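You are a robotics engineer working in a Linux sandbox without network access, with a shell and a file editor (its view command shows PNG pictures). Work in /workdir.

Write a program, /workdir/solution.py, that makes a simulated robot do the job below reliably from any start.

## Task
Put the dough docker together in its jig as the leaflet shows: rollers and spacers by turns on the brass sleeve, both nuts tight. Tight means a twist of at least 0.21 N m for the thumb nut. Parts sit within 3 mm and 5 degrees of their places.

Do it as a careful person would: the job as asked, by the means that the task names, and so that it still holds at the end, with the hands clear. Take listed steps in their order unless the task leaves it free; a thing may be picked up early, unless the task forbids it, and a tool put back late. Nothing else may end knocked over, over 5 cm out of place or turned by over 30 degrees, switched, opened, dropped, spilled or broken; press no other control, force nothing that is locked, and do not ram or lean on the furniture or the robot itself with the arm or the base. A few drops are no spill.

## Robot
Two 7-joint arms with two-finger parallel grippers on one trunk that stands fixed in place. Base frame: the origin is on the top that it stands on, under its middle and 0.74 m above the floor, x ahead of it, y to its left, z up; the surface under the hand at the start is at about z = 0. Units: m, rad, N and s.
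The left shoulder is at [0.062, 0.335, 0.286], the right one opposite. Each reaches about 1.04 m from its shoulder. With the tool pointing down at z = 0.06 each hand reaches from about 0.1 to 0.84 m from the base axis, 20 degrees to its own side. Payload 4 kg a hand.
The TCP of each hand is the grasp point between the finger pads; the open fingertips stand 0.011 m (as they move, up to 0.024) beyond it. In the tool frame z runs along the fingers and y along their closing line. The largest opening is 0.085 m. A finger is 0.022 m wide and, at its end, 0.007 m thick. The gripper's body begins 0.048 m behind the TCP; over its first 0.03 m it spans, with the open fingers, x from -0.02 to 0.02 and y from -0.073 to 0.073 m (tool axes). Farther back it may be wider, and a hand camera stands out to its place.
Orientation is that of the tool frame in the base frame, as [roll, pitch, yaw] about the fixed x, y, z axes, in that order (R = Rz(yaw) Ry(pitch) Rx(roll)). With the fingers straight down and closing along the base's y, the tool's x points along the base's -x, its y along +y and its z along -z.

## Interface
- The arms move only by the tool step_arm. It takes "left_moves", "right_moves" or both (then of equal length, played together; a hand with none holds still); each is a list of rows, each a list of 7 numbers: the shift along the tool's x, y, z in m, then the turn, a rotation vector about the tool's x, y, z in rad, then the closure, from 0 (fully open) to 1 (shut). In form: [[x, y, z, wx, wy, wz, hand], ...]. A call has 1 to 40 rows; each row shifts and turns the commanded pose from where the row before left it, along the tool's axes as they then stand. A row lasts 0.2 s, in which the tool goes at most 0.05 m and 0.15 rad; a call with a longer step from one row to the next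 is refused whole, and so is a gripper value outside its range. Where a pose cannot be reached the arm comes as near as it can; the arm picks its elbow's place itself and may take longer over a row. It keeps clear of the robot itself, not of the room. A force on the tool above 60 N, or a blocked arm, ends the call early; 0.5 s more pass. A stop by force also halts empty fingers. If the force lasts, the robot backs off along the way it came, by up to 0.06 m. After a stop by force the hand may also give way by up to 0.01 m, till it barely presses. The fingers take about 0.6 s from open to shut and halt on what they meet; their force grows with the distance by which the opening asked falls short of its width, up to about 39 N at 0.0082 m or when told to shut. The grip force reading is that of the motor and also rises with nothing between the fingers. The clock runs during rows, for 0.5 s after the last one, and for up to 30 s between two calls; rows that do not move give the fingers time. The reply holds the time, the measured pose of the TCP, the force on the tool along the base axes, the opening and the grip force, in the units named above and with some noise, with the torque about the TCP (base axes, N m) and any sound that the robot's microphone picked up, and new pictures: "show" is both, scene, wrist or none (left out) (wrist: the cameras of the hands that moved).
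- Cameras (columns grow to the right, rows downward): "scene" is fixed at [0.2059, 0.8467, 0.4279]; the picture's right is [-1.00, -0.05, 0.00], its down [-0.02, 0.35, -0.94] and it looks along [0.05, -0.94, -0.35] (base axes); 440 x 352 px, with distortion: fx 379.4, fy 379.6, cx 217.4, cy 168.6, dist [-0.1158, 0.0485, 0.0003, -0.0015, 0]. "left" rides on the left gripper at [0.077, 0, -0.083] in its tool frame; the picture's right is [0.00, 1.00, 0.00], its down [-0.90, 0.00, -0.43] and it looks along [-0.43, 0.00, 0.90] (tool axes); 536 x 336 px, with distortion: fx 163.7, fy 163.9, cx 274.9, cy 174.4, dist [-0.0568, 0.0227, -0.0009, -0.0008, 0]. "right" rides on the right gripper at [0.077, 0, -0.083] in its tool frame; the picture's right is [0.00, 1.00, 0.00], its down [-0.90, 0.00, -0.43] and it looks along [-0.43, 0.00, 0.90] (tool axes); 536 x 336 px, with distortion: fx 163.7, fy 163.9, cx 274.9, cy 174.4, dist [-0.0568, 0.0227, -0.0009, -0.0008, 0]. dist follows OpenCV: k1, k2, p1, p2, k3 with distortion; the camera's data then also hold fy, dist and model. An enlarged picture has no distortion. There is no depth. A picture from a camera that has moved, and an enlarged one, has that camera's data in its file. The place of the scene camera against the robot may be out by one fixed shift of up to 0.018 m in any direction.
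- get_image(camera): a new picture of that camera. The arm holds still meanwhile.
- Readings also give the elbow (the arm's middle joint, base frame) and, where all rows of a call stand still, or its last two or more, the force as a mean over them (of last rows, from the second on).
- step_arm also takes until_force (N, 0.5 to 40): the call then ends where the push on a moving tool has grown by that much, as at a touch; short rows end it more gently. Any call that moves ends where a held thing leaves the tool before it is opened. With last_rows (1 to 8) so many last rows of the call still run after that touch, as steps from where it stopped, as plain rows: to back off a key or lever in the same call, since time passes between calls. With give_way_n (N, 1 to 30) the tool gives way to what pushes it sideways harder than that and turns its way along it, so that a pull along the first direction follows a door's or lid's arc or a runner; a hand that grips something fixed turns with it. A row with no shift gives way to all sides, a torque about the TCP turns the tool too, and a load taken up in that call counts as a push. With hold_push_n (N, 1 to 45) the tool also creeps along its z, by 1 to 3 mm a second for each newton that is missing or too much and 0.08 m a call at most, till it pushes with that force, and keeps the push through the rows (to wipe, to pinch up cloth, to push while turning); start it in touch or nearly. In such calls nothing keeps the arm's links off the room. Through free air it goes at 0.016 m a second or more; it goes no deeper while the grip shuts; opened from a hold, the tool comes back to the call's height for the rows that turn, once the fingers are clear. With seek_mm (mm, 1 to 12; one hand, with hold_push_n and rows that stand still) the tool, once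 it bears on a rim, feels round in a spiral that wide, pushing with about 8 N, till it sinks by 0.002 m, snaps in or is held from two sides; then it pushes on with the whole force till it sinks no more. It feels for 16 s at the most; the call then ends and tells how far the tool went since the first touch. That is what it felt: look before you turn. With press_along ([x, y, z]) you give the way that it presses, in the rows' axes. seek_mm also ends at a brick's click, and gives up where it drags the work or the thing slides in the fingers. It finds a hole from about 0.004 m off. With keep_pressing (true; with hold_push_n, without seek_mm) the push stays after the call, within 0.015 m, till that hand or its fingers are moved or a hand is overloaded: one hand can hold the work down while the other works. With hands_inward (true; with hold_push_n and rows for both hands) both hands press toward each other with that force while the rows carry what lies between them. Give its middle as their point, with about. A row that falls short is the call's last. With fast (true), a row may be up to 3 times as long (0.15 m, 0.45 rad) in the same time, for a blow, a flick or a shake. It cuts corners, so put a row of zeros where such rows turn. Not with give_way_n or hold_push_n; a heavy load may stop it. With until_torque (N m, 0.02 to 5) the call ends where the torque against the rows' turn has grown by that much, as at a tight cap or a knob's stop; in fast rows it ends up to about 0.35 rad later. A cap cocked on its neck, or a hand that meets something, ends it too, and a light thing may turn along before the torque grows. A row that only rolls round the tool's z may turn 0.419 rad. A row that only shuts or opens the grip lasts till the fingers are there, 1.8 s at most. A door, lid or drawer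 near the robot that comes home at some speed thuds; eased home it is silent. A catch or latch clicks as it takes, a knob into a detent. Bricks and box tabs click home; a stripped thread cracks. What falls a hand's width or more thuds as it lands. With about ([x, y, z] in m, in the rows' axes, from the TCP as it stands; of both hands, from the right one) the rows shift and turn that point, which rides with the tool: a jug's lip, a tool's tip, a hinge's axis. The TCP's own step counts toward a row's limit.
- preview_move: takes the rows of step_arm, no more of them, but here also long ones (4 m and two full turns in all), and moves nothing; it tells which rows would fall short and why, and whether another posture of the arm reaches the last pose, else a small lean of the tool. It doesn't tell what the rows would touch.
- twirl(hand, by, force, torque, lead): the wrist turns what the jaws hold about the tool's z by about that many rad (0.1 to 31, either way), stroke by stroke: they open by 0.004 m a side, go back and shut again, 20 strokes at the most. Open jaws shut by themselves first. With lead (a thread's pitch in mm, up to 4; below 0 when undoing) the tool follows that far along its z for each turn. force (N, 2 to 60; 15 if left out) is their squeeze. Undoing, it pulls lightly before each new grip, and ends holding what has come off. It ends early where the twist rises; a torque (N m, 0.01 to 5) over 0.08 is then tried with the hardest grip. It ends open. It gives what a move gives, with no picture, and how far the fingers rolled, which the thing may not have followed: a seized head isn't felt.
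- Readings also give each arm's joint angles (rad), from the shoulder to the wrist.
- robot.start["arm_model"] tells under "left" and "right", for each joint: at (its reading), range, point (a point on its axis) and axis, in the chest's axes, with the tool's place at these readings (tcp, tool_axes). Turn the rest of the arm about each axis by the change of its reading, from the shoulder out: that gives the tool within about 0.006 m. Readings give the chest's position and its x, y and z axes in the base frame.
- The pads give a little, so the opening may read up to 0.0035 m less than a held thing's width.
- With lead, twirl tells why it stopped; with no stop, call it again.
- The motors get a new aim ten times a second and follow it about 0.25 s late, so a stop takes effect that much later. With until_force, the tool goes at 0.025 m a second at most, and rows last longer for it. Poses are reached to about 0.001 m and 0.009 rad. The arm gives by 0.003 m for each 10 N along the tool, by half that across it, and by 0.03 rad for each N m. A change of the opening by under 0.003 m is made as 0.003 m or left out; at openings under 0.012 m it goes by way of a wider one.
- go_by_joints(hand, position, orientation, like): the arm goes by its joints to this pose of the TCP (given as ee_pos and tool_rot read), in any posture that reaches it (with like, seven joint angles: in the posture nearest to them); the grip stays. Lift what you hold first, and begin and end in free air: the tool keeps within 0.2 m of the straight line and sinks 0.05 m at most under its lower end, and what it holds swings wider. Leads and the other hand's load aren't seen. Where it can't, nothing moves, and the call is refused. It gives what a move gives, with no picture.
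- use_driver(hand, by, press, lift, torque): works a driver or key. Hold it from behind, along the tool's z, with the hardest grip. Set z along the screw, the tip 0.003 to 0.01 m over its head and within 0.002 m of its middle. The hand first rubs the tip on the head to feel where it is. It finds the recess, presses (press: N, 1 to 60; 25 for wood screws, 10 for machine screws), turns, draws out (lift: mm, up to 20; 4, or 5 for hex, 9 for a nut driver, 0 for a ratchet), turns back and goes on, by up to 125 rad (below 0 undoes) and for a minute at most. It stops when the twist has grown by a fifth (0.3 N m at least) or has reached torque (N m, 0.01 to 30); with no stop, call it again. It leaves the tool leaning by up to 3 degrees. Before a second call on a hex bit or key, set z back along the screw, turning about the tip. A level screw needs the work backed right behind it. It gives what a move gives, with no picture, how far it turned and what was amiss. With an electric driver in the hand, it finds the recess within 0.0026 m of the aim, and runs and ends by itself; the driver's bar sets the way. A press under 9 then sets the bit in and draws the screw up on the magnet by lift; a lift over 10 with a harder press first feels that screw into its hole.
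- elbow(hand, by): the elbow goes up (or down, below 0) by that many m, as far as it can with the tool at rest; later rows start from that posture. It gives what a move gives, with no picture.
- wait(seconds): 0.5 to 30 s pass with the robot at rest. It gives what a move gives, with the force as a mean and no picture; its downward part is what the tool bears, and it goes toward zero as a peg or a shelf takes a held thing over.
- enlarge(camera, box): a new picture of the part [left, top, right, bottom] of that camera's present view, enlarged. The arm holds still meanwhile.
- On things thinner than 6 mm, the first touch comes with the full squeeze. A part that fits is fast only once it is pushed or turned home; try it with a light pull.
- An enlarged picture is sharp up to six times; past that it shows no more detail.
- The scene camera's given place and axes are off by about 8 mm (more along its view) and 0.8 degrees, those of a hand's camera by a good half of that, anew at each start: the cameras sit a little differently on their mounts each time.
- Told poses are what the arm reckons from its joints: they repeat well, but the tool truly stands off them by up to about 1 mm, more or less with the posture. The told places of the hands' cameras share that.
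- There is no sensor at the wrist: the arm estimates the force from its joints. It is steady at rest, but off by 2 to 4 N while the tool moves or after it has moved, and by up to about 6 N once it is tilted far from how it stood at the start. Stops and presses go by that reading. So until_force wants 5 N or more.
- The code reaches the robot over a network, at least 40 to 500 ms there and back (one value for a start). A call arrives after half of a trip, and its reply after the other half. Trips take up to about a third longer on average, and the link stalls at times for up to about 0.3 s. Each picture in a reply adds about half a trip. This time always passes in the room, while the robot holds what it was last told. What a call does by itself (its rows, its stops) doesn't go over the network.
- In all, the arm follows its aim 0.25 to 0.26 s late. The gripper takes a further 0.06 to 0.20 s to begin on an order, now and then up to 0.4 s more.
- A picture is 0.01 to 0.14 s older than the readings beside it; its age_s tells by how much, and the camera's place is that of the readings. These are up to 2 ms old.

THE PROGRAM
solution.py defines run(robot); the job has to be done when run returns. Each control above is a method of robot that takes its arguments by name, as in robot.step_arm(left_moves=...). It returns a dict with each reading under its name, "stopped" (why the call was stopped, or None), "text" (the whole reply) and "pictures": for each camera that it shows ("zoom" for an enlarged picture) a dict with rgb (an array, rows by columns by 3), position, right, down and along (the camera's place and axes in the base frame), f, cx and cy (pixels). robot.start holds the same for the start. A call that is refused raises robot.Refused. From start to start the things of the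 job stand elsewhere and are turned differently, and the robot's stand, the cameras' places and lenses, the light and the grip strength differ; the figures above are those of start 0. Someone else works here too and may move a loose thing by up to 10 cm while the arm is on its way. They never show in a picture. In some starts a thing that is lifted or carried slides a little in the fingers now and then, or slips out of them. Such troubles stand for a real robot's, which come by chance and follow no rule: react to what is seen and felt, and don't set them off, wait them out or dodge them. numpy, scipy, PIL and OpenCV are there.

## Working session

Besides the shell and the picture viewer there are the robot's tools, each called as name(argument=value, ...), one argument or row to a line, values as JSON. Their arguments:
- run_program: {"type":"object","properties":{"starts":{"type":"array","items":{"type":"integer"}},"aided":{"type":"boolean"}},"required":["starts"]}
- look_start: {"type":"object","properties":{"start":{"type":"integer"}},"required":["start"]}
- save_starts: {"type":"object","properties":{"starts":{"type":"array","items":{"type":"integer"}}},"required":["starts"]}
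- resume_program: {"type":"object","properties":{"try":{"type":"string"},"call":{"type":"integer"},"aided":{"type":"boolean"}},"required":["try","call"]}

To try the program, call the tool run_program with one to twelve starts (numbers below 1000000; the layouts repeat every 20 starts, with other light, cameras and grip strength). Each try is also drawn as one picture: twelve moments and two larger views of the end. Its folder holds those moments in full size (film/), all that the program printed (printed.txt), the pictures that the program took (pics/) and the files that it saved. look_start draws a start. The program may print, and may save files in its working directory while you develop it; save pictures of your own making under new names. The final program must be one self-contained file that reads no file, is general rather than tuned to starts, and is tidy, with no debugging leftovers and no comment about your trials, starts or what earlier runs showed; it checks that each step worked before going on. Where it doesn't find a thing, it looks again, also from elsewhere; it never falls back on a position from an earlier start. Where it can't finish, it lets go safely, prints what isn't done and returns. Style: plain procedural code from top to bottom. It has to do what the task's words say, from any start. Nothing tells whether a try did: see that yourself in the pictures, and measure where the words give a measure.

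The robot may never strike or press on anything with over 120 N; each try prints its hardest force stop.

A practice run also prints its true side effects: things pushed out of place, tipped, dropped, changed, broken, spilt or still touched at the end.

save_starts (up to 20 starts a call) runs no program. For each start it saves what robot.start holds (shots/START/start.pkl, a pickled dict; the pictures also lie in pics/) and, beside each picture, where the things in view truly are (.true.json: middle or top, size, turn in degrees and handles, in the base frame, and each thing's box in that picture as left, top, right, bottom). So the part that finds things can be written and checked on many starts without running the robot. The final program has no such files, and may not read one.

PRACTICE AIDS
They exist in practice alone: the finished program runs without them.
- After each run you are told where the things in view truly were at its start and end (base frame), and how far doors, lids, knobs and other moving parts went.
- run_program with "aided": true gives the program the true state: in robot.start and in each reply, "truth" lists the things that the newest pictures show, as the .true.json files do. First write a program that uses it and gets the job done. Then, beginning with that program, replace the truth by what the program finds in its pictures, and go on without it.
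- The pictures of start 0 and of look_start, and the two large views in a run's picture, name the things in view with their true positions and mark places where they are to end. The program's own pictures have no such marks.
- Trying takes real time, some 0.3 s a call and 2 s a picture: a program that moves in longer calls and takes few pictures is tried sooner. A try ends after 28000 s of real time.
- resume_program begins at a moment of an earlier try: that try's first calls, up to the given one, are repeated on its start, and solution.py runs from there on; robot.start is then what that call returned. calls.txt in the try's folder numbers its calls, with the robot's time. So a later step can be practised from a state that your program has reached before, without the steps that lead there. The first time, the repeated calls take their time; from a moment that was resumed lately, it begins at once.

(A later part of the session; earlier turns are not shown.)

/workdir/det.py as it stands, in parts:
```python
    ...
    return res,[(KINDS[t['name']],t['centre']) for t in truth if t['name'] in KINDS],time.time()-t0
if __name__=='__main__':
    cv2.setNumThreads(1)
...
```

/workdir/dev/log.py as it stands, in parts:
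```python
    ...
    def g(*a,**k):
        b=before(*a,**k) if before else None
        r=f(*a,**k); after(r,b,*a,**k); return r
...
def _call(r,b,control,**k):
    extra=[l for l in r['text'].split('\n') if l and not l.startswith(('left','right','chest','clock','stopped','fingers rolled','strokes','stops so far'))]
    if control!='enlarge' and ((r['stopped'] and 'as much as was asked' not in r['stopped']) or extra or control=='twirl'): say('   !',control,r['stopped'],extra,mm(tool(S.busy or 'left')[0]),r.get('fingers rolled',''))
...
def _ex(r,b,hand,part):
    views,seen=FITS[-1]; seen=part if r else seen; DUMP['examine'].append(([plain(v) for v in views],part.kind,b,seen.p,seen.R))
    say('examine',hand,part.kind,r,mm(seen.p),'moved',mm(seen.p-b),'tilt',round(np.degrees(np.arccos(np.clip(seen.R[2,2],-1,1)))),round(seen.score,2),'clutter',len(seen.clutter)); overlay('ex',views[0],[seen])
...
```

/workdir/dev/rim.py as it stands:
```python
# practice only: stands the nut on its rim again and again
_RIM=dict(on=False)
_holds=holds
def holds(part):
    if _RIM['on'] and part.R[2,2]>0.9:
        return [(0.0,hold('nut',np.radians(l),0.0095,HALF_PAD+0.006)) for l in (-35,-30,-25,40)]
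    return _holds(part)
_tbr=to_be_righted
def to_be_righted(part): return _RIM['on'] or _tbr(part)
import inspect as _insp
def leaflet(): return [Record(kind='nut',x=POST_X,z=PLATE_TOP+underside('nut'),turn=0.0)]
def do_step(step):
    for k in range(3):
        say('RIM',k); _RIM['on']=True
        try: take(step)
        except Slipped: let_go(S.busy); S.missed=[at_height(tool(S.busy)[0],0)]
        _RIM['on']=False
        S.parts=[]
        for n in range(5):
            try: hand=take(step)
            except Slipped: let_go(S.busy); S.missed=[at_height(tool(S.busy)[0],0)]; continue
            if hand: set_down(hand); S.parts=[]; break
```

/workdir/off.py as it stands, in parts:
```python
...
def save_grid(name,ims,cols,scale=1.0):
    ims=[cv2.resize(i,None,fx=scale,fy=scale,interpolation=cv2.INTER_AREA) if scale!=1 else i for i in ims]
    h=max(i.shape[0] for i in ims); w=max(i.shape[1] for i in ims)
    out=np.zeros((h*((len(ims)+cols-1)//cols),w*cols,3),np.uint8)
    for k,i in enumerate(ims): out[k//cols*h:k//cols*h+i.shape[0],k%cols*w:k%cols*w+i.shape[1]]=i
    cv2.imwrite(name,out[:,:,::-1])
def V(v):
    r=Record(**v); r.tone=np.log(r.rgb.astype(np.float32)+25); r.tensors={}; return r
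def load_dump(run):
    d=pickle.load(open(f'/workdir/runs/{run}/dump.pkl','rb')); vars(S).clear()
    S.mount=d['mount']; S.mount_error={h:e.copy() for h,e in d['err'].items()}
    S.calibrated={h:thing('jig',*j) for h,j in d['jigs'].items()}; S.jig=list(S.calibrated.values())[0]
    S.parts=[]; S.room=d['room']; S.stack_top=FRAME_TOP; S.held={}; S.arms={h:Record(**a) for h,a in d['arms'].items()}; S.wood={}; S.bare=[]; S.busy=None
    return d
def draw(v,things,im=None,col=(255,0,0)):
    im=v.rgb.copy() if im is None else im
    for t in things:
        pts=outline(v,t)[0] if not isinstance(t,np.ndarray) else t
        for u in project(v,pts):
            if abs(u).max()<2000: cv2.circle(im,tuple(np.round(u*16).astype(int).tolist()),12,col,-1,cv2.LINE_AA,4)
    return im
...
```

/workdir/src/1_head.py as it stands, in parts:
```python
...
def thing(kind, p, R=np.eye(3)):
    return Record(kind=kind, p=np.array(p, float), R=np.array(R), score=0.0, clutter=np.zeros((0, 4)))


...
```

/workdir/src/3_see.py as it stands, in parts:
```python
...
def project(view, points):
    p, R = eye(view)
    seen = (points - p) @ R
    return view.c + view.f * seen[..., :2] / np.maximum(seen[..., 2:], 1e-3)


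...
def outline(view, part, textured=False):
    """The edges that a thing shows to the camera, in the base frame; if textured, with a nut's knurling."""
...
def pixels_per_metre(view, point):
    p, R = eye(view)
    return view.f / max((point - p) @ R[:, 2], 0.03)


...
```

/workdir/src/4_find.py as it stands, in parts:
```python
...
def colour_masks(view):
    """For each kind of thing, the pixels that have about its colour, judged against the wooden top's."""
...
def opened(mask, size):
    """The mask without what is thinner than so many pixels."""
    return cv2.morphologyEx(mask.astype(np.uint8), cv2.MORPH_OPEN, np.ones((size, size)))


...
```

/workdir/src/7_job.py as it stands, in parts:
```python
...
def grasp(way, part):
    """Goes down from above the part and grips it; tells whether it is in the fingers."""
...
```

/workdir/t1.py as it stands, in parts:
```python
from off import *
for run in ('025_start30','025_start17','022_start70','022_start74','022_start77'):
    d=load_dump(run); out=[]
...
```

```bash
cd /workdir; for r in runs/027*; do echo == $r; cut -c1-170 $r/log.txt | tail -n +7; done
```

```text
== runs/027_start21
109 RIM 0
127 examine left nut True [159.7, -129.1, 9.0] moved [0.2, -0.1, 0.3] tilt 0 0.77 clutter 4
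136   grasp True lean 25 cost 0.06 w 0.0293 29.2
136   high route [-0.5, 0.1, 0.0, 0.9, 0.5, -2.5, 0.7]
150   in hand [0.1, 0.3, -0.0] [-0.0, 0.0, 0.1] stay/slid 0.6 0.59 w 0.0293
156   SET DOWN
156   TAKE FAILED nut
171   noted new [('nut', [487.5, 117.0, 18.7], 0.63)] gone []
181 examine left nut False [488.4, 135.1, -2.2] moved [0.9, 18.1, -20.9] tilt 90 -0.04 clutter 0
181   TAKE FAILED nut
200   noted new [('nut', [323.3, -429.1, 15.1], 0.64)] gone []
212 examine left nut True [321.1, -426.7, 17.0] moved [-0.2, -0.2, 0.8] tilt 0 0.85 clutter 645
222   grasp True lean 20 cost 1.03 w 0.03 29.2
227   in hand [0.1, 0.3, -0.0] [-0.0, -0.0, -0.0] stay/slid 0.64 0.64 w 0.03
232   SET DOWN
232 RIM 1
240   noted new [('nut', [200.0, -249.6, 11.4], 0.89)] gone []
248 examine left nut True [200.0, -249.8, 9.0] moved [0.7, -0.9, -4.1] tilt 0 0.83 clutter 80
257   grasp True lean 25 cost 0.17 w 0.03 29.0
257   high route [-0.8, 0.2, -0.6, 0.6, -0.1, -1.5, -1.5]
273   in hand [0.0, 0.3, -0.0] [-0.0, 0.0, 0.0] stay/slid 0.59 0.59 w 0.03
279   SET DOWN
279   TAKE FAILED nut
290   noted new [('nut', [195.5, -249.1, 18.5], 0.58)] gone []
314 examine right nut True [196.1, -249.7, 14.5] moved [0.6, -0.7, -4.0] tilt 91 0.53 clutter 49
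333 examine left nut True [196.2, -250.3, 14.5] moved [0.2, -0.6, 0.0] tilt 89 0.68 clutter 58
351 examine right nut True [196.2, -250.0, 14.5] moved [0.0, 0.4, -0.0] tilt 90 0.51 clutter 54
369 examine left nut True [196.3, -250.2, 14.6] moved [0.0, -0.2, 0.1] tilt 89 0.69 clutter 57
386 examine right nut True [196.2, -250.0, 14.5] moved [-0.0, 0.2, -0.1] tilt 90 0.52 clutter 53
404 examine left nut True [196.4, -249.9, 14.6] moved [0.1, 0.1, 0.0] tilt 89 0.69 clutter 59
422 examine right nut True [196.3, -250.1, 14.6] moved [-0.1, -0.2, 0.0] tilt 91 0.52 clutter 52
441 examine left nut True [196.3, -250.1, 14.6] moved [-0.0, 0.0, 0.0] tilt 89 0.69 clutter 58
457   TAKE FAILED nut
468   noted new [('nut', [190.2, -244.9, 19.3], 0.54)] gone []
486 examine left nut True [196.2, -250.2, 14.5] moved [6.0, -5.3, -4.7] tilt 91 0.51 clutter 59
496 examine left nut True [196.4, -250.0, 14.6] moved [0.2, 0.3, 0.0] tilt 89 0.68 clutter 58
513 examine right nut True [196.2, -249.8, 14.5] moved [-0.1, 0.2, -0.0] tilt 90 0.53 clutter 53
531 examine left nut True [196.2, -250.1, 14.5] moved [-0.1, -0.3, 0.0] tilt 90 0.69 clutter 57
550 examine right nut True [196.2, -249.8, 14.5] moved [0.1, 0.2, -0.0] tilt 90 0.53 clutter 54
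569 examine left nut True [196.2, -250.1, 14.5] moved [-0.1, -0.3, 0.0] tilt 89 0.69 clutter 57
586 examine right nut True [196.1, -249.9, 14.5] moved [-0.1, 0.2, -0.0] tilt 91 0.52 clutter 52
605 examine left nut True [196.2, -250.2, 14.6] moved [0.1, -0.2, 0.0] tilt 89 0.69 clutter 57
623   TAKE FAILED nut
633   noted new [('nut', [190.8, -245.2, 19.3], 0.56)] gone []
674    ! REFUSED go_by_joints right it found no way there; nothing moved [59.8, -259.8, 330.0] [1.6, -0.6, -0.0, 2.2, 0.0, 1.6, 1.6] from [-1.5, -0.2, 0.1, 2.0, 0.0, 1.4,
680    ! REFUSED go_by_joints right it found no way there; nothing moved [59.8, -259.8, 330.0] [1.6, -0.6, -0.0, 2.2, 0.0, 1.6, 1.6] from [0.0, -0.4, 0.0, 1.9, 0.0, 1.6, 
682    ! REFUSED go_by_joints right it found no way there; nothing moved [59.8, -259.8, 330.0] [1.6, -0.6, -0.0, 2.2, 0.0, 1.6, 1.6] from [0.8, -0.5, 0.0, 2.0, 0.0, 1.7, 
682    ! REFUSED go_by_joints right it found no way there; nothing moved [109.8, -346.4, 330.0] [-0.3, -0.7, -0.0, 2.2, -0.0, 1.6, -2.8] from [0.8, -0.5, 0.0, 2.0, 0.0, 1
688    ! REFUSED go_by_joints right it found no way there; nothing moved [109.8, -346.4, 330.0] [-0.3, -0.7, -0.0, 2.2, -0.0, 1.6, -2.8] from [0.2, -0.6, -0.0, 2.0, -0.0,
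692    ! REFUSED go_by_joints right it found no way there; nothing moved [109.8, -346.4, 330.0] [-0.3, -0.7, -0.0, 2.2, -0.0, 1.6, -2.8] from [-0.1, -0.6, -0.0, 2.0, -0.0
692    ! REFUSED go_by_joints right it found no way there; nothing moved [59.8, -259.8, 330.0] [1.6, -0.6, -0.0, 2.2, 0.0, 1.6, 2.4] from [-0.1, -0.6, -0.0, 2.0, -0.0, 1.
699    ! REFUSED go_by_joints right it found no way there; nothing moved [59.8, -259.8, 330.0] [1.6, -0.6, -0.0, 2.2, 0.0, 1.6, 2.4] from [0.8, -0.6, 0.0, 2.0, 0.0, 1.8, 
702    ! REFUSED go_by_joints right it found no way there; nothing moved [59.8, -259.8, 330.0] [1.6, -0.6, -0.0, 2.2, 0.0, 1.6, 2.4] from [1.2, -0.6, 0.0, 2.0, 0.0, 1.8, 
709    ! REFUSED go_by_joints left it found no way there; nothing moved [104.3, -272.5, 330.0] [1.5, 0.8, 0.0, 0.6, -0.0, 1.7, 1.6] from [-1.1, 0.1, 0.1, 1.4, -0.0, 1.7, 
713    ! REFUSED go_by_joints left it found no way there; nothing moved [104.3, -272.5, 330.0] [1.5, 0.8, 0.0, 0.6, -0.0, 1.7, 1.6] from [0.2, 0.4, -0.0, 1.0, 0.0, 1.7, 1
716    ! REFUSED go_by_joints left it found no way there; nothing moved [104.3, -272.5, 330.0] [1.5, 0.8, 0.0, 0.6, -0.0, 1.7, 1.6] from [0.8, 0.6, -0.1, 0.8, 0.0, 1.8, 1
752    ! REFUSED go_by_joints right it found no way there; nothing moved [60.8, 274.1, 330.0] [1.6, 0.8, -0.0, 0.6, 0.0, 1.7, 1.6] from [1.3, 0.2, -0.0, 1.6, 0.0, 1.4, 1.
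755    ! REFUSED go_by_joints right it found no way there; nothing moved [60.8, 274.1, 330.0] [1.6, 0.8, -0.0, 0.6, 0.0, 1.7, 1.6] from [1.4, 0.5, -0.0, 1.0, 0.0, 1.7, 1.
756    ! REFUSED go_by_joints right it found no way there; nothing moved [60.8, 274.1, 330.0] [1.6, 0.8, -0.0, 0.6, 0.0, 1.7, 1.6] from [1.5, 0.6, -0.0, 0.7, 0.0, 1.8, 1.
756    ! REFUSED go_by_joints right it found no way there; nothing moved [131.7, 269.9, 330.0] [1.5, 0.8, -0.0, 0.6, 0.0, 1.7, 1.7] from [1.5, 0.6, -0.0, 0.7, 0.0, 1.8, 1
757    ! REFUSED go_by_joints right it found no way there; nothing moved [131.7, 269.9, 330.0] [1.5, 0.8, -0.0, 0.6, 0.0, 1.7, 1.7] from [1.5, 0.7, -0.0, 0.6, 0.0, 1.8, 1
758    ! REFUSED go_by_joints right it found no way there; nothing moved [131.7, 269.9, 330.0] [1.5, 0.8, -0.0, 0.6, 0.0, 1.7, 1.7] from [1.5, 0.7, -0.0, 0.6, 0.0, 1.8, 1
766    ! REFUSED go_by_joints left it found no way there; nothing moved [60.8, 340.2, 330.0] [-1.5, -0.8, 0.0, 2.2, -0.0, 1.8, 1.5] from [-1.0, 0.5, -0.0, 1.0, 0.0, 1.7, 
768    ! REFUSED go_by_joints left it found no way there; nothing moved [60.8, 340.2, 330.0] [-1.5, -0.8, 0.0, 2.2, -0.0, 1.8, 1.5] from [-1.3, -0.2, -0.0, 1.6, 0.0, 1.7,
770    ! REFUSED go_by_joints left it found no way there; nothing moved [60.8, 340.2, 330.0] [-1.5, -0.8, 0.0, 2.2, -0.0, 1.8, 1.5] from [-1.5, -0.5, -0.1, 1.9, -0.0, 1.7
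809 examine right nut True [196.3, -249.9, 14.5] moved [0.0, -1.0, -2.6] tilt 90 0.53 clutter 51
829 examine left nut True [196.2, -250.1, 14.6] moved [-0.1, -0.2, 0.0] tilt 89 0.68 clutter 57
848 examine right nut True [196.3, -250.0, 14.5] moved [0.1, 0.1, -0.0] tilt 90 0.53 clutter 53
867 examine left nut True [196.4, -250.2, 14.6] moved [0.0, -0.2, 0.0] tilt 89 0.68 clutter 56
886 examine right nut True [196.1, -250.0, 14.5] moved [-0.3, 0.2, -0.0] tilt 91 0.51 clutter 53
905 examine left nut True [196.2, -250.1, 14.5] moved [0.1, -0.1, -0.0] tilt 89 0.67 clutter 55
923 examine right nut True [196.2, -249.9, 14.5] moved [-0.0, 0.2, -0.0] tilt 90 0.52 clutter 53
941 examine left nut True [196.4, -250.0, 14.5] moved [0.2, -0.1, 0.0] tilt 89 0.66 clutter 57
958   TAKE FAILED nut
968   noted new [('nut', [190.2, -245.1, 19.9], 0.53)] gone []
1010    ! REFUSED go_by_joints right it found no way there; nothing moved [59.8, -259.8, 330.0] [1.6, -0.6, -0.0, 2.2, 0.0, 1.6, 1.6] from [-1.5, -0.2, 0.0, 2.0, 0.0, 1.4
1016    ! REFUSED go_by_joints right it found no way there; nothing moved [59.8, -259.8, 330.0] [1.6, -0.6, -0.0, 2.2, 0.0, 1.6, 1.6] from [0.0, -0.4, 0.0, 1.9, 0.0, 1.6,
1019    ! REFUSED go_by_joints right it found no way there; nothing moved [59.8, -259.8, 330.0] [1.6, -0.6, -0.0, 2.2, 0.0, 1.6, 1.6] from [0.8, -0.5, 0.0, 2.0, 0.0, 1.7,
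1019    ! REFUSED go_by_joints right it found no way there; nothing moved [109.8, -346.4, 330.0] [-0.3, -0.7, -0.0, 2.2, -0.0, 1.6, -2.8] from [0.8, -0.5, 0.0, 2.0, 0.0, 
1025    ! REFUSED go_by_joints right it found no way there; nothing moved [109.8, -346.4, 330.0] [-0.3, -0.7, -0.0, 2.2, -0.0, 1.6, -2.8] from [0.2, -0.6, -0.0, 2.0, -0.0
1028    ! REFUSED go_by_joints right it found no way there; nothing moved [109.8, -346.4, 330.0] [-0.3, -0.7, -0.0, 2.2, -0.0, 1.6, -2.8] from [-0.1, -0.6, -0.0, 2.0, -0.
1028    ! REFUSED go_by_joints right it found no way there; nothing moved [59.8, -259.8, 330.0] [1.6, -0.6, -0.0, 2.2, 0.0, 1.6, 2.4] from [-0.1, -0.6, -0.0, 2.0, -0.0, 1
1035    ! REFUSED go_by_joints right it found no way there; nothing moved [59.8, -259.8, 330.0] [1.6, -0.6, -0.0, 2.2, 0.0, 1.6, 2.4] from [0.8, -0.6, 0.0, 2.0, 0.0, 1.8,
1039    ! REFUSED go_by_joints right it found no way there; nothing moved [59.8, -259.8, 330.0] [1.6, -0.6, -0.0, 2.2, 0.0, 1.6, 2.4] from [1.2, -0.6, 0.0, 2.0, 0.0, 1.8,
1046    ! REFUSED go_by_joints left it found no way there; nothing moved [104.3, -272.5, 330.0] [1.5, 0.8, 0.0, 0.6, -0.0, 1.7, 1.6] from [-1.1, 0.1, 0.1, 1.4, -0.0, 1.7,
1050    ! REFUSED go_by_joints left it found no way there; nothing moved [104.3, -272.5, 330.0] [1.5, 0.8, 0.0, 0.6, -0.0, 1.7, 1.6] from [0.2, 0.4, 0.0, 1.0, 0.0, 1.7, 1
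1052    ! REFUSED go_by_joints left it found no way there; nothing moved [104.3, -272.5, 330.0] [1.5, 0.8, 0.0, 0.6, -0.0, 1.7, 1.6] from [0.8, 0.6, -0.0, 0.8, 0.0, 1.8, 
1089    ! REFUSED go_by_joints right it found no way there; nothing moved [60.8, 274.1, 330.0] [1.6, 0.8, -0.0, 0.6, 0.0, 1.7, 1.6] from [1.3, 0.2, -0.1, 1.6, 0.0, 1.4, 1
1092    ! REFUSED go_by_joints right it found no way there; nothing moved [60.8, 274.1, 330.0] [1.6, 0.8, -0.0, 0.6, 0.0, 1.7, 1.6] from [1.4, 0.5, -0.0, 1.0, 0.0, 1.7, 1
1093    ! REFUSED go_by_joints right it found no way there; nothing moved [60.8, 274.1, 330.0] [1.6, 0.8, -0.0, 0.6, 0.0, 1.7, 1.6] from [1.5, 0.6, -0.0, 0.7, -0.0, 1.8, 
1093    ! REFUSED go_by_joints right it found no way there; nothing moved [131.7, 269.9, 330.0] [1.5, 0.8, -0.0, 0.6, 0.0, 1.7, 1.7] from [1.5, 0.6, -0.0, 0.7, -0.0, 1.8,
1094    ! REFUSED go_by_joints right it found no way there; nothing moved [131.7, 269.9, 330.0] [1.5, 0.8, -0.0, 0.6, 0.0, 1.7, 1.7] from [1.5, 0.7, -0.0, 0.6, -0.0, 1.8,
1095    ! REFUSED go_by_joints right it found no way there; nothing moved [131.7, 269.9, 330.0] [1.5, 0.8, -0.0, 0.6, 0.0, 1.7, 1.7] from [1.5, 0.7, -0.0, 0.6, 0.0, 1.8, 
1102    ! REFUSED go_by_joints left it found no way there; nothing moved [60.8, 340.2, 330.0] [-1.5, -0.8, 0.0, 2.2, -0.0, 1.8, 1.5] from [-1.0, 0.5, -0.0, 1.0, 0.0, 1.7,
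1105    ! REFUSED go_by_joints left it found no way there; nothing moved [60.8, 340.2, 330.0] [-1.5, -0.8, 0.0, 2.2, -0.0, 1.8, 1.5] from [-1.2, -0.2, 0.1, 1.6, 0.0, 1.7,
1106    ! REFUSED go_by_joints left it found no way there; nothing moved [60.8, 340.2, 330.0] [-1.5, -0.8, 0.0, 2.2, -0.0, 1.8, 1.5] from [-1.2, -0.5, 0.1, 1.9, 0.0, 1.7,
1122   noted new [('nut', [387.8, 273.5, 17.6], 0.57), ('nut', [375.5, 94.3, 14.9], 0.59)] gone []
1126   noted new [('nut', [494.5, -45.9, 10.9], 0.63), ('nut', [485.3, 119.9, 16.6], 0.69)] gone []
1132 examine right nut False [371.8, 93.6, 16.2] moved [-3.8, -0.6, 1.3] tilt 84 0.18 clutter 0
1132   TAKE FAILED nut
1146 examine right nut True [497.3, -52.9, 17.0] moved [4.9, -9.3, 4.2] tilt 86 0.49 clutter 48
1156   grasp True lean 26 cost 1.73 w 0.028 28.4
1162   in hand [-0.2, -1.0, 0.0] [0.0, -0.1, -0.1] stay/slid 0.5 0.45 w 0.028
1168   SET DOWN
1168   TAKE FAILED nut
1168 RIM 2
1177   noted new [('nut', [553.5, -302.2, 12.1], 0.83)] gone []
1186 examine right nut True [551.7, -302.8, 5.0] moved [-0.7, -0.9, -4.3] tilt 180 0.76 clutter 93
1203 examine right nut True [551.9, -302.6, 5.0] moved [0.2, 0.2, -0.0] tilt 180 0.77 clutter 72
1209    ! step_arm None ['the right wrist leant on something, up to 35 N', 'hardest press of base, trunk or arm so far: 35 N'] [550.7, -288.5, 30.3] 
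1210    ! step_arm None ['the right wrist leant on something, up to 35 N', 'hardest press of base, trunk or arm so far: 35 N'] [542.4, -289.6, 72.9] 
1210    ! move short [542.4, -289.6, 72.9] [546.1, -289.1, 81.7] [0.7, 1.04, 0.04, 1.72, 1.13, 1.23, -2.73]
1212    ! step_arm None ['hardest press of base, trunk or arm so far: 35 N'] [542.4, -289.7, 72.7] 
1212   grasp False lean 65 cost 1.36 w 0.0853 0.1
1212   plan nut [551.9, -302.6, 5.0] left refused 1
1215    ! step_arm None ['hardest press of base, trunk or arm so far: 35 N'] [541.7, -289.2, 330.5] 
1220    ! go_by_joints None ['hardest press of base, trunk or arm so far: 35 N'] [206.9, -658.5, 419.9] 
1229    ! go_by_joints None ['hardest press of base, trunk or arm so far: 35 N'] [546.4, -289.3, 329.7] 
1232    ! step_arm None ['hardest press of base, trunk or arm so far: 35 N'] [546.2, -289.1, 81.3] 
1233    ! step_arm None ['hardest press of base, trunk or arm so far: 35 N'] [546.3, -288.8, 141.3] 
1233 examine left nut True [552.0, -303.6, 7.2] moved [0.0, -1.1, 2.2] tilt 171 0.78 clutter 63
1233   plan nut [552.0, -303.6, 7.2] left refused 1
1236    ! step_arm None ['hardest press of base, trunk or arm so far: 35 N'] [545.7, -287.9, 83.6] 
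1237    ! step_arm None ['hardest press of base, trunk or arm so far: 35 N'] [545.5, -288.0, 83.4] 
1238    ! step_arm None ['hardest press of base, trunk or arm so far: 35 N'] [545.0, -288.3, 43.0] 
1240    ! step_arm None ['the left wrist leant on something, up to 24 N', 'hardest press of base, trunk or arm so far: 35 N'] [549.2, -292.8, 39.7] 
1241    ! step_arm None ['the left wrist leant on something, up to 24 N', 'hardest press of base, trunk or arm so far: 35 N'] [541.6, -283.7, 68.3] 
1241    ! move short [541.6, -283.7, 68.3] [545.0, -288.0, 83.7] [0.88, 1.09, 0.19, 1.59, 0.59, -0.78, -0.44]
1242    ! step_arm None ['hardest press of base, trunk or arm so far: 35 N'] [541.7, -283.7, 68.3] 
1242   grasp False lean 66 cost 1.96 w 0.0853 0.0
1242   plan nut [552.0, -303.6, 7.2] left refused 2
1246    ! step_arm None ['hardest press of base, trunk or arm so far: 35 N'] [541.8, -284.7, 328.7] 
1251    ! go_by_joints None ['hardest press of base, trunk or arm so far: 35 N'] [537.1, -299.5, 329.0] 
1254    ! step_arm None ['hardest press of base, trunk or arm so far: 35 N'] [536.9, -299.0, 87.4] 
1256    ! step_arm None ['hardest press of base, trunk or arm so far: 35 N'] [537.8, -299.6, 147.5] 
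1256 examine left nut True [551.6, -302.8, 8.4] moved [-0.3, 0.8, 1.2] tilt 180 0.82 clutter 83
1256   plan nut [551.6, -302.8, 8.4] left refused 2
1258    ! step_arm None ['hardest press of base, trunk or arm so far: 35 N'] [538.6, -299.8, 91.1] 
1258    ! move short [538.6, -299.8, 91.1] [537.6, -298.7, 85.1] [1.43, 1.18, 0.44, 1.29, 1.48, 0.55, -2.37]
1258   plan nut [551.6, -302.8, 8.4] left refused 3
1262    ! step_arm None ['hardest press of base, trunk or arm so far: 35 N'] [537.4, -299.6, 323.2] 
1262    ! move short [537.4, -299.6, 323.2] [538.6, -299.8, 330.0] [1.33, 0.8, 0.24, 1.19, 1.16, 0.72, -1.69]
1271    ! go_by_joints None ['hardest press of base, trunk or arm so far: 35 N'] [552.3, -288.8, 329.1] 
1274    ! step_arm None ['hardest press of base, trunk or arm so far: 35 N'] [552.1, -289.7, 88.6] 
1275    ! step_arm None ['hardest press of base, trunk or arm so far: 35 N'] [552.0, -288.5, 89.0] 
1276    ! step_arm None ['hardest press of base, trunk or arm so far: 35 N'] [552.7, -288.4, 48.6] 
1278    ! step_arm None ['hardest press of base, trunk or arm so far: 35 N'] [551.7, -288.8, 28.9] 
1279    ! step_arm None ['hardest press of base, trunk or arm so far: 35 N'] [551.7, -288.8, 28.8] 
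1281    ! step_arm None ['hardest press of base, trunk or arm so far: 35 N'] [552.2, -289.0, 53.5] 
1281   grasp True lean 50 cost 3.69 w 0.028 29.0
1281   high route [1.0, -0.3, 0.2, 0.4, 1.5, 0.7, -1.3]
1283    ! go_by_joints None ['hardest press of base, trunk or arm so far: 35 N'] [552.5, -288.9, 53.6] 
1286    ! step_arm None ['hardest press of base, trunk or arm so far: 35 N'] [552.1, -289.6, 329.6] 
1291    ! go_by_joints None ['hardest press of base, trunk or arm so far: 35 N'] [186.0, -64.4, 329.4] 
1293    ! step_arm None ['hardest press of base, trunk or arm so far: 35 N'] [185.1, -64.1, 90.9] 
1293   in hand [-0.2, -0.2, -0.0] [-0.0, 0.3, -0.1] stay/slid 0.6 0.64 w 0.028
1296    ! step_arm None ['hardest press of base, trunk or arm so far: 35 N'] [185.0, -64.7, 47.3] 
1297    ! step_arm stopped in row 3 (left hand): the force on the tool changed by as much as was asked; the commanded pose now lies on the row's line, as far along as the
1299    ! step_arm None ['hardest press of base, trunk or arm so far: 35 N'] [185.4, -65.3, 28.3] 
1300    ! step_arm None ['hardest press of base, trunk or arm so far: 35 N'] [185.1, -65.3, 74.0] 
1300   SET DOWN
1300   TAKE FAILED nut
1303    ! step_arm None ['hardest press of base, trunk or arm so far: 35 N'] [184.7, -65.5, 330.7] 
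1307    ! go_by_joints None ['hardest press of base, trunk or arm so far: 35 N'] [185.5, -65.3, 329.9] 
1309    ! step_arm None ['hardest press of base, trunk or arm so far: 35 N'] [185.7, -65.3, 330.1] 
1309   noted new [('nut', [195.7, -248.4, 17.0], 0.55)] gone []
1312    ! go_by_joints None ['hardest press of base, trunk or arm so far: 35 N'] [410.5, 89.4, 330.1] 
1312   noted new [('nut', [485.9, 120.1, 18.5], 0.6)] gone []
1314    ! go_by_joints None ['hardest press of base, trunk or arm so far: 35 N'] [410.4, 89.4, 330.1] 
1320    ! go_by_joints None ['hardest press of base, trunk or arm so far: 35 N'] [485.4, 111.7, 330.4] 
1322    ! step_arm None ['hardest press of base, trunk or arm so far: 35 N'] [485.6, 112.1, 97.0] 
1324    ! step_arm None ['hardest press of base, trunk or arm so far: 35 N'] [485.0, 112.2, 156.7] 
1324 examine left nut False [487.3, 123.4, 5.6] moved [1.4, 3.3, -12.9] tilt 165 0.15 clutter 0
1324   TAKE FAILED nut
1327    ! step_arm None ['hardest press of base, trunk or arm so far: 35 N'] [484.9, 112.1, 330.5] 
1332    ! go_by_joints None ['hardest press of base, trunk or arm so far: 35 N'] [485.4, 119.6, 330.5] 
1334    ! go_by_joints None ['hardest press of base, trunk or arm so far: 35 N'] [410.7, 89.3, 330.4] 
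1337    ! go_by_joints None ['hardest press of base, trunk or arm so far: 35 N'] [160.2, 90.0, 330.8] 
1340    ! go_by_joints None ['hardest press of base, trunk or arm so far: 35 N'] [160.6, 89.8, 330.8] 
1344    ! go_by_joints None ['hardest press of base, trunk or arm so far: 35 N'] [152.5, -267.6, 329.8] 
1344   noted new [('nut', [203.0, -50.3, 12.8], 0.54)] gone []
1348    ! go_by_joints None ['hardest press of base, trunk or arm so far: 35 N'] [199.0, -59.2, 330.4] 
1351    ! go_by_joints None ['hardest press of base, trunk or arm so far: 35 N'] [198.8, -59.4, 330.2] 
1353    ! step_arm None ['hardest press of base, trunk or arm so far: 35 N'] [198.7, -58.7, 89.8] 
1354    ! step_arm None ['hardest press of base, trunk or arm so far: 35 N'] [198.3, -59.7, 150.4] 
1354 examine left nut False [202.1, -49.9, 13.5] moved [-0.8, 0.4, 0.7] tilt 151 0.3 clutter 0
1354   TAKE FAILED nut
1357    ! step_arm None ['hardest press of base, trunk or arm so far: 35 N'] [198.0, -59.3, 330.8] 
1362    ! go_by_joints None ['hardest press of base, trunk or arm so far: 35 N'] [202.8, -50.3, 330.4] 
1365    ! go_by_joints None ['hardest press of base, trunk or arm so far: 35 N'] [411.0, 89.7, 330.0] 
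1368    ! go_by_joints None ['hardest press of base, trunk or arm so far: 35 N'] [160.0, 90.1, 330.3] 
1370    ! go_by_joints None ['hardest press of base, trunk or arm so far: 35 N'] [160.4, 89.9, 330.4] 
1374    ! go_by_joints None ['hardest press of base, trunk or arm so far: 35 N'] [152.6, -266.9, 329.8] 
1374   noted new [('nut', [202.7, -50.6, 12.9], 0.56)] gone []
1379    ! go_by_joints None ['hardest press of base, trunk or arm so far: 35 N'] [198.4, -59.0, 330.5] 
1381    ! go_by_joints None ['hardest press of base, trunk or arm so far: 35 N'] [198.3, -59.0, 330.6] 
1384    ! step_arm None ['hardest press of base, trunk or arm so far: 35 N'] [198.5, -58.4, 90.2] 
1385    ! step_arm None ['hardest press of base, trunk or arm so far: 35 N'] [198.3, -58.4, 150.6] 
1385 examine left nut True [202.5, -50.3, 14.5] moved [-0.2, 0.4, 1.6] tilt 90 0.63 clutter 10
1388    ! step_arm None ['hardest press of base, trunk or arm so far: 35 N'] [198.0, -58.8, 330.6] 
1392    ! go_by_joints None ['hardest press of base, trunk or arm so far: 35 N'] [213.0, -40.8, 330.4] 
1394    ! step_arm None ['hardest press of base, trunk or arm so far: 35 N'] [212.8, -40.5, 91.4] 
1395    ! step_arm None ['hardest press of base, trunk or arm so far: 35 N'] [212.6, -40.9, 151.6] 
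1395 examine left nut False [198.8, -46.9, 15.5] moved [-3.7, 3.4, 1.0] tilt 89 0.31 clutter 0
1395   TAKE FAILED nut
1398    ! step_arm None ['hardest press of base, trunk or arm so far: 35 N'] [212.7, -40.6, 330.4] 
1400    ! go_by_joints None ['hardest press of base, trunk or arm so far: 35 N'] [202.7, -50.5, 330.0] 
1403    ! go_by_joints None ['hardest press of base, trunk or arm so far: 35 N'] [411.4, 89.8, 330.2] 
1403   noted new [('nut', [488.0, 118.0, 16.1], 0.59)] gone []
1406    ! go_by_joints None ['hardest press of base, trunk or arm so far: 35 N'] [160.3, 89.7, 330.2] 
1408    ! go_by_joints None ['hardest press of base, trunk or arm so far: 35 N'] [160.4, 89.7, 330.2] 
1412    ! go_by_joints None ['hardest press of base, trunk or arm so far: 35 N'] [153.2, -267.4, 330.1] 
1412   noted new [('nut', [202.5, -50.5, 13.1], 0.54)] gone []
1415    ! go_by_joints None ['hardest press of base, trunk or arm so far: 35 N'] [348.1, -200.8, 330.1] 
1417    ! go_by_joints None ['hardest press of base, trunk or arm so far: 35 N'] [347.4, -201.4, 329.9] 
1421    ! go_by_joints None ['hardest press of base, trunk or arm so far: 35 N'] [561.0, 339.8, 330.4] 
1424    ! go_by_joints None ['hardest press of base, trunk or arm so far: 35 N'] [310.5, 339.1, 330.2] 
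1424    ! REFUSED go_by_joints left it found no way there; nothing moved [60.7, 340.1, 330.0] [-1.5, -0.8, 0.0, 2.2, 0.0, 1.8, -1.6] from [-0.1, -0.1, -0.0, 1.9, 0.0, 1.4
1431    ! go_by_joints None ['hardest press of base, trunk or arm so far: 35 N'] [150.7, 417.6, 379.9] 
1431    ! REFUSED go_by_joints left it found no way there; nothing moved [60.7, 340.1, 330.0] [-1.5, -0.8, 0.0, 2.2, 0.0, 1.8, -1.6] from [-0.8, -0.5, 0.0, 1.9, 0.0, 1.7,
1434    ! go_by_joints None ['hardest press of base, trunk or arm so far: 35 N'] [86.7, 389.1, 380.6] 
1434    ! REFUSED go_by_joints left it found no way there; nothing moved [60.7, 340.1, 330.0] [-1.5, -0.8, 0.0, 2.2, 0.0, 1.8, -1.6] from [-1.1, -0.6, 0.0, 2.0, 0.0, 1.8,
1434    ! REFUSED go_by_joints left it found no way there; nothing moved [60.7, 340.1, 330.0] [-1.5, -0.8, 0.0, 2.2, 0.0, 1.8, 2.3] from [-1.1, -0.6, 0.0, 2.0, 0.0, 1.8, 
1439    ! go_by_joints None ['hardest press of base, trunk or arm so far: 35 N'] [68.6, 365.1, 379.8] 
1439    ! REFUSED go_by_joints left it found no way there; nothing moved [60.7, 340.1, 330.0] [-1.5, -0.8, 0.0, 2.2, 0.0, 1.8, 2.3] from [-1.2, -0.7, 0.0, 2.0, 0.0, 1.8, 
1442    ! go_by_joints None ['hardest press of base, trunk or arm so far: 35 N'] [63.1, 351.9, 380.0] 
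1442    ! REFUSED go_by_joints left it found no way there; nothing moved [60.7, 340.1, 330.0] [-1.5, -0.8, 0.0, 2.2, 0.0, 1.8, 2.3] from [-1.3, -0.7, 0.0, 2.0, 0.0, 1.9, 
1442    ! REFUSED go_by_joints left it found no way there; nothing moved [10.7, 253.5, 330.0] [2.1, -0.6, 0.0, 2.1, -0.0, 1.6, 1.0] from [-1.3, -0.7, 0.0, 2.0, 0.0, 1.9, 
1447    ! go_by_joints None ['hardest press of base, trunk or arm so far: 35 N'] [114.6, 307.0, 380.1] 
1447    ! REFUSED go_by_joints left it found no way there; nothing moved [10.7, 253.5, 330.0] [2.1, -0.6, 0.0, 2.1, -0.0, 1.6, 1.0] from [0.4, -0.6, 0.0, 2.0, 0.0, 1.8, 1
1451    ! go_by_joints None ['hardest press of base, trunk or arm so far: 35 N'] [83.1, 256.8, 380.3] 
1451    ! REFUSED go_by_joints left it found no way there; nothing moved [10.7, 253.5, 330.0] [2.1, -0.6, 0.0, 2.1, -0.0, 1.6, 1.0] from [1.4, -0.6, 0.0, 2.0, 0.0, 1.7, 1
1456    ! go_by_joints None ['hardest press of base, trunk or arm so far: 35 N'] [160.7, 340.0, 330.5] 
1456   noted new [('nut', [249.2, 249.7, 16.8], 0.55)] gone []
1460    ! go_by_joints None ['hardest press of base, trunk or arm so far: 35 N'] [330.2, 751.0, 380.1] 
1467    ! go_by_joints None ['hardest press of base, trunk or arm so far: 35 N'] [240.3, 247.9, 330.2] 
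1470    ! step_arm None ['hardest press of base, trunk or arm so far: 35 N'] [240.3, 247.4, 94.4] 
1472    ! step_arm None ['hardest press of base, trunk or arm so far: 35 N'] [240.0, 247.0, 154.9] 
1472 examine right nut False [253.7, 247.4, 30.4] moved [4.6, -2.3, 13.7] tilt 161 0.44 clutter 0
1472   TAKE FAILED nut
1475    ! step_arm None ['hardest press of base, trunk or arm so far: 35 N'] [239.9, 247.3, 330.3] 
1485    ! go_by_joints None ['hardest press of base, trunk or arm so far: 35 N'] [247.6, 244.4, 329.7] 
1485   noted new [('nut', [385.7, 271.8, 21.2], 0.65), ('nut', [374.1, 94.8, 16.1], 0.59)] gone []
1488    ! go_by_joints None ['hardest press of base, trunk or arm so far: 35 N'] [373.7, 272.0, 329.5] 
1491    ! go_by_joints None ['hardest press of base, trunk or arm so far: 35 N'] [373.5, 271.9, 329.7] 
1493    ! go_by_joints None ['hardest press of base, trunk or arm so far: 35 N'] [380.2, 268.3, 330.0] 
1496    ! step_arm None ['hardest press of base, trunk or arm so far: 35 N'] [379.6, 268.3, 96.2] 
1497    ! step_arm None ['hardest press of base, trunk or arm so far: 35 N'] [379.5, 268.7, 156.3] 
1497 examine right nut False [386.9, 271.0, 14.6] moved [-0.3, -2.4, -4.3] tilt 87 0.13 clutter 0
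1497   TAKE FAILED nut
1500    ! step_arm None ['hardest press of base, trunk or arm so far: 35 N'] [379.6, 268.1, 329.8] 
1500 END cpu 84
== runs/027_start34
86 examine left nut False [296.2, 353.3, 13.2] moved [2.8, -1.3, 0.4] tilt 140 0.45 clutter 0
86   TAKE FAILED nut
91   noted new [('nut', [296.2, 353.1, 16.1], 0.69), ('nut', [309.1, 173.1, 11.9], 0.81)] gone []
99 examine left nut True [310.4, 175.5, 17.0] moved [0.7, -0.8, 4.6] tilt 0 0.74 clutter 330
108   grasp True lean 0 cost 0.44 w 0.0291 37.6
115   in hand [-0.4, -0.2, -0.0] [0.0, -0.4, 0.0] stay/slid 0.58 0.58 w 0.0291
121   SET DOWN
121 RIM 1
128   noted new [('nut', [601.0, 300.5, 10.8], 0.8)] gone []
132   noted new [('nut', [301.2, 354.5, 18.6], 0.5)] gone []
137 examine left nut True [600.3, 300.6, 9.0] moved [-0.4, -0.6, -2.0] tilt 0 0.75 clutter 7
147   grasp True lean 25 cost 0.06 w 0.0279 38.1
147   high route [-1.2, 0.3, -0.0, -0.3, -0.5, 0.4, 3.1]
163   in hand [-1.0, -0.2, -0.0] [0.1, -0.5, -0.2] stay/slid 0.48 0.48 w 0.0279
169   SET DOWN
169   TAKE FAILED nut
205   noted new [('nut', [296.2, 354.3, 12.4], 0.8)] gone []
226 examine left nut True [295.8, 353.0, 10.9] moved [-0.4, -1.3, -1.5] tilt 26 0.71 clutter 309
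237   grasp True lean 14 cost 3.34 w 0.0276 37.6
244   in hand [1.0, -0.2, 0.0] [-0.0, -0.0, -0.0] stay/slid 0.46 0.47 w 0.0276
249   SET DOWN
249   TAKE FAILED nut
256   noted new [('nut', [352.8, 797.2, 10.6], 0.81)] gone []
261 examine left nut True [353.2, 797.0, 9.0] moved [0.5, -0.4, -1.9] tilt 0 0.76 clutter 0
270   grasp True lean 0 cost 0.08 w 0.0276 38.0
271   in hand [0.6, -0.2, -0.0] [0.0, -0.1, 0.0] stay/slid 0.48 0.49 w 0.0276
278   SET DOWN
278 RIM 2
283   noted new [('nut', [349.8, 800.6, 10.9], 0.8)] gone []
292 examine left nut True [350.2, 800.6, 9.0] moved [0.3, -0.7, -3.3] tilt 0 0.81 clutter 0
302   grasp True lean 25 cost 0.07 w 0.0291 37.9
302   high route [-0.0, 0.3, 0.0, -0.3, -0.6, 0.4, 3.1]
318   in hand [-0.8, -0.2, -0.0] [-0.0, -0.0, 0.1] stay/slid 0.5 0.5 w 0.0279
324   SET DOWN
324   TAKE FAILED nut
341   noted new [('nut', [485.2, 762.1, 11.1], 0.8)] gone []
346 examine left nut True [486.1, 761.8, 5.0] moved [0.7, -0.3, -5.2] tilt 180 0.72 clutter 35
359 examine left nut True [486.7, 761.9, 5.0] moved [0.6, 0.1, -0.0] tilt 180 0.68 clutter 1
369   grasp True lean 65 cost 1.2 w 0.0295 37.6
369   high route [0.6, -0.4, 0.4, -0.1, 1.5, 1.7, 0.0]
372    ! REFUSED go_by_joints left it found no way there; nothing moved [350.0, 779.1, 330.0] [-0.7, 0.2, 0.0, 1.8, 0.9, 0.8, 1.7] from [-1.7, 0.4, -0.8, 2.1, 0.6, -0.3, 
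382    ! step_arm stopped in row 10 (left hand): the held thing left the tool; the commanded pose is now the measured one ['heard: thud'] [349.4, 778.8, 85.7] 
382   SLIPPED nut [349.4, 778.8, 85.7] 0.0
385   SET DOWN
385   TAKE FAILED nut
401   noted new [('nut', [214.4, 956.9, 18.0], 0.54)] gone []
416 examine left nut False [215.4, 961.7, 17.4] moved [1.0, 4.9, -0.7] tilt 98 0.43 clutter 0
416   TAKE FAILED nut
429   noted new [('nut', [213.4, 959.0, 17.8], 0.54)] gone []
436 examine left nut False [215.6, 958.7, 22.5] moved [2.2, -0.3, 4.7] tilt 108 0.43 clutter 0
436   TAKE FAILED nut
480   noted new [('nut', [445.4, 746.7, 17.1], 0.46)] gone []
488 examine left nut False [445.3, 747.1, 14.5] moved [-0.1, 0.4, -2.5] tilt 90 0.4 clutter 0
488   TAKE FAILED nut
535   noted new [('nut', [443.6, 747.6, 17.0], 0.58)] gone []
552 examine left nut False [445.8, 746.7, 13.1] moved [2.3, -0.9, -3.9] tilt 90 0.43 clutter 0
552   TAKE FAILED nut
554 END cpu 36
```

```bash
cd /workdir
sed -i "s/'fingers rolled','strokes','stops so far'/'fingers rolled','strokes','stops so far','hardest press'/" dev/log.py
python3 - <<'E'
import glob,cv2,numpy as np
fs=[glob.glob(f'runs/027_start21/o_{t}*_ex.jpg')[0] for t in ('0313','0332','1353','1394')  if glob.glob(f'runs/027_start21/o_{t}*_ex.jpg')]
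import os
def near(run,t):
    c=glob.glob(f'runs/{run}/o_*_ex.jpg'); return min(c,key=lambda f:abs(float(os.path.basename(f).split('_')[1])-t))
fs=[near('027_start21',t) for t in (314,333,1354,1395,1146)]+[near('027_start34',t) for t in (86,416,436,488,552)]
ims=[cv2.imread(f)[68:268,168:368] for f in fs]
cv2.imwrite('/tmp/g.png',np.vstack([np.hstack(ims[:5]),np.hstack(ims[5:])]))
E
```

```text
(no output)
```

View /tmp/g.png

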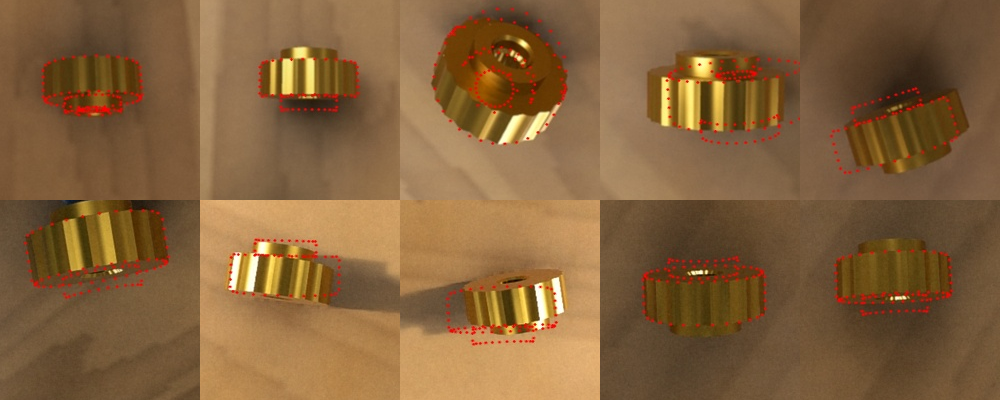

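```bash
cd /workdir && cat > _n.py <<'E'
from off import *
import off
from scipy.optimize import minimize
def silhouette(view, part):
    return cv2.convexHull(project(view, outline(view, part)[0]).astype(np.float32))
def brass_patch(view, part):
    mask = opened(cv2.morphologyEx(colour_masks(view)["nut"].astype(np.uint8), cv2.MORPH_CLOSE, np.ones((5, 5))),5)
    contours = [c for c in cv2.findContours(mask, cv2.RETR_EXTERNAL, cv2.CHAIN_APPROX_SIMPLE)[0] if cv2.contourArea(c)>300]
    if not contours: return None
    pixel = project(view, part.p).tolist()
    return cv2.convexHull(max(contours, key=lambda contour: cv2.pointPolygonTest(contour, pixel, True)).astype(np.float32))
def overlap(view, patch, part):
    hull = silhouette(view, part)
    shared = cv2.intersectConvexConvex(hull, patch)[0]
    return shared / (cv2.contourArea(hull) + cv2.contourArea(patch) - shared)
def middle(h):
    m=cv2.moments(h); return np.array([m['m10'],m['m01']])/m['m00']
def records(runs):
    for run in runs:
        d=load_dump(run)
        for k,(views,kind,b,p,R) in enumerate(d['examine']):
            if kind=='nut': yield run,k,[V(v) for v in views],b,p,R
def crop(v,t,extra=None):
    im=draw(v,[t]); 
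    if extra is not None: cv2.polylines(im,[extra.astype(np.int32)],True,(0,255,255),1)
    c=project(v,t.p); s=0.026*pixels_per_metre(v,t.p)
    M=np.array([[60/s,0,60-c[0]*60/s],[0,60/s,60-c[1]*60/s]]); return cv2.warpAffine(im,M,(120,120),flags=cv2.INTER_LINEAR)
if __name__=='__main__':
    ims=[]; last=None
    for run,k,views,b,p,R in records(['025_start30','025_start17','027_start21','027_start34']):
        if abs(p[1])>.6 and run!='027_start34' or (run=='027_start21' and 4<k<26): continue
        t=thing('nut',p,R); pa=brass_patch(views[0],t); im=crop(views[0],t,pa); cv2.putText(im,f"{run[-2:]}.{k}",(2,12),0,.4,(255,255,255)); ims.append(im)
    print(len(ims)); save_grid('/tmp/g.png',ims,12)
E
python3 _n.py
```

```text
63
```

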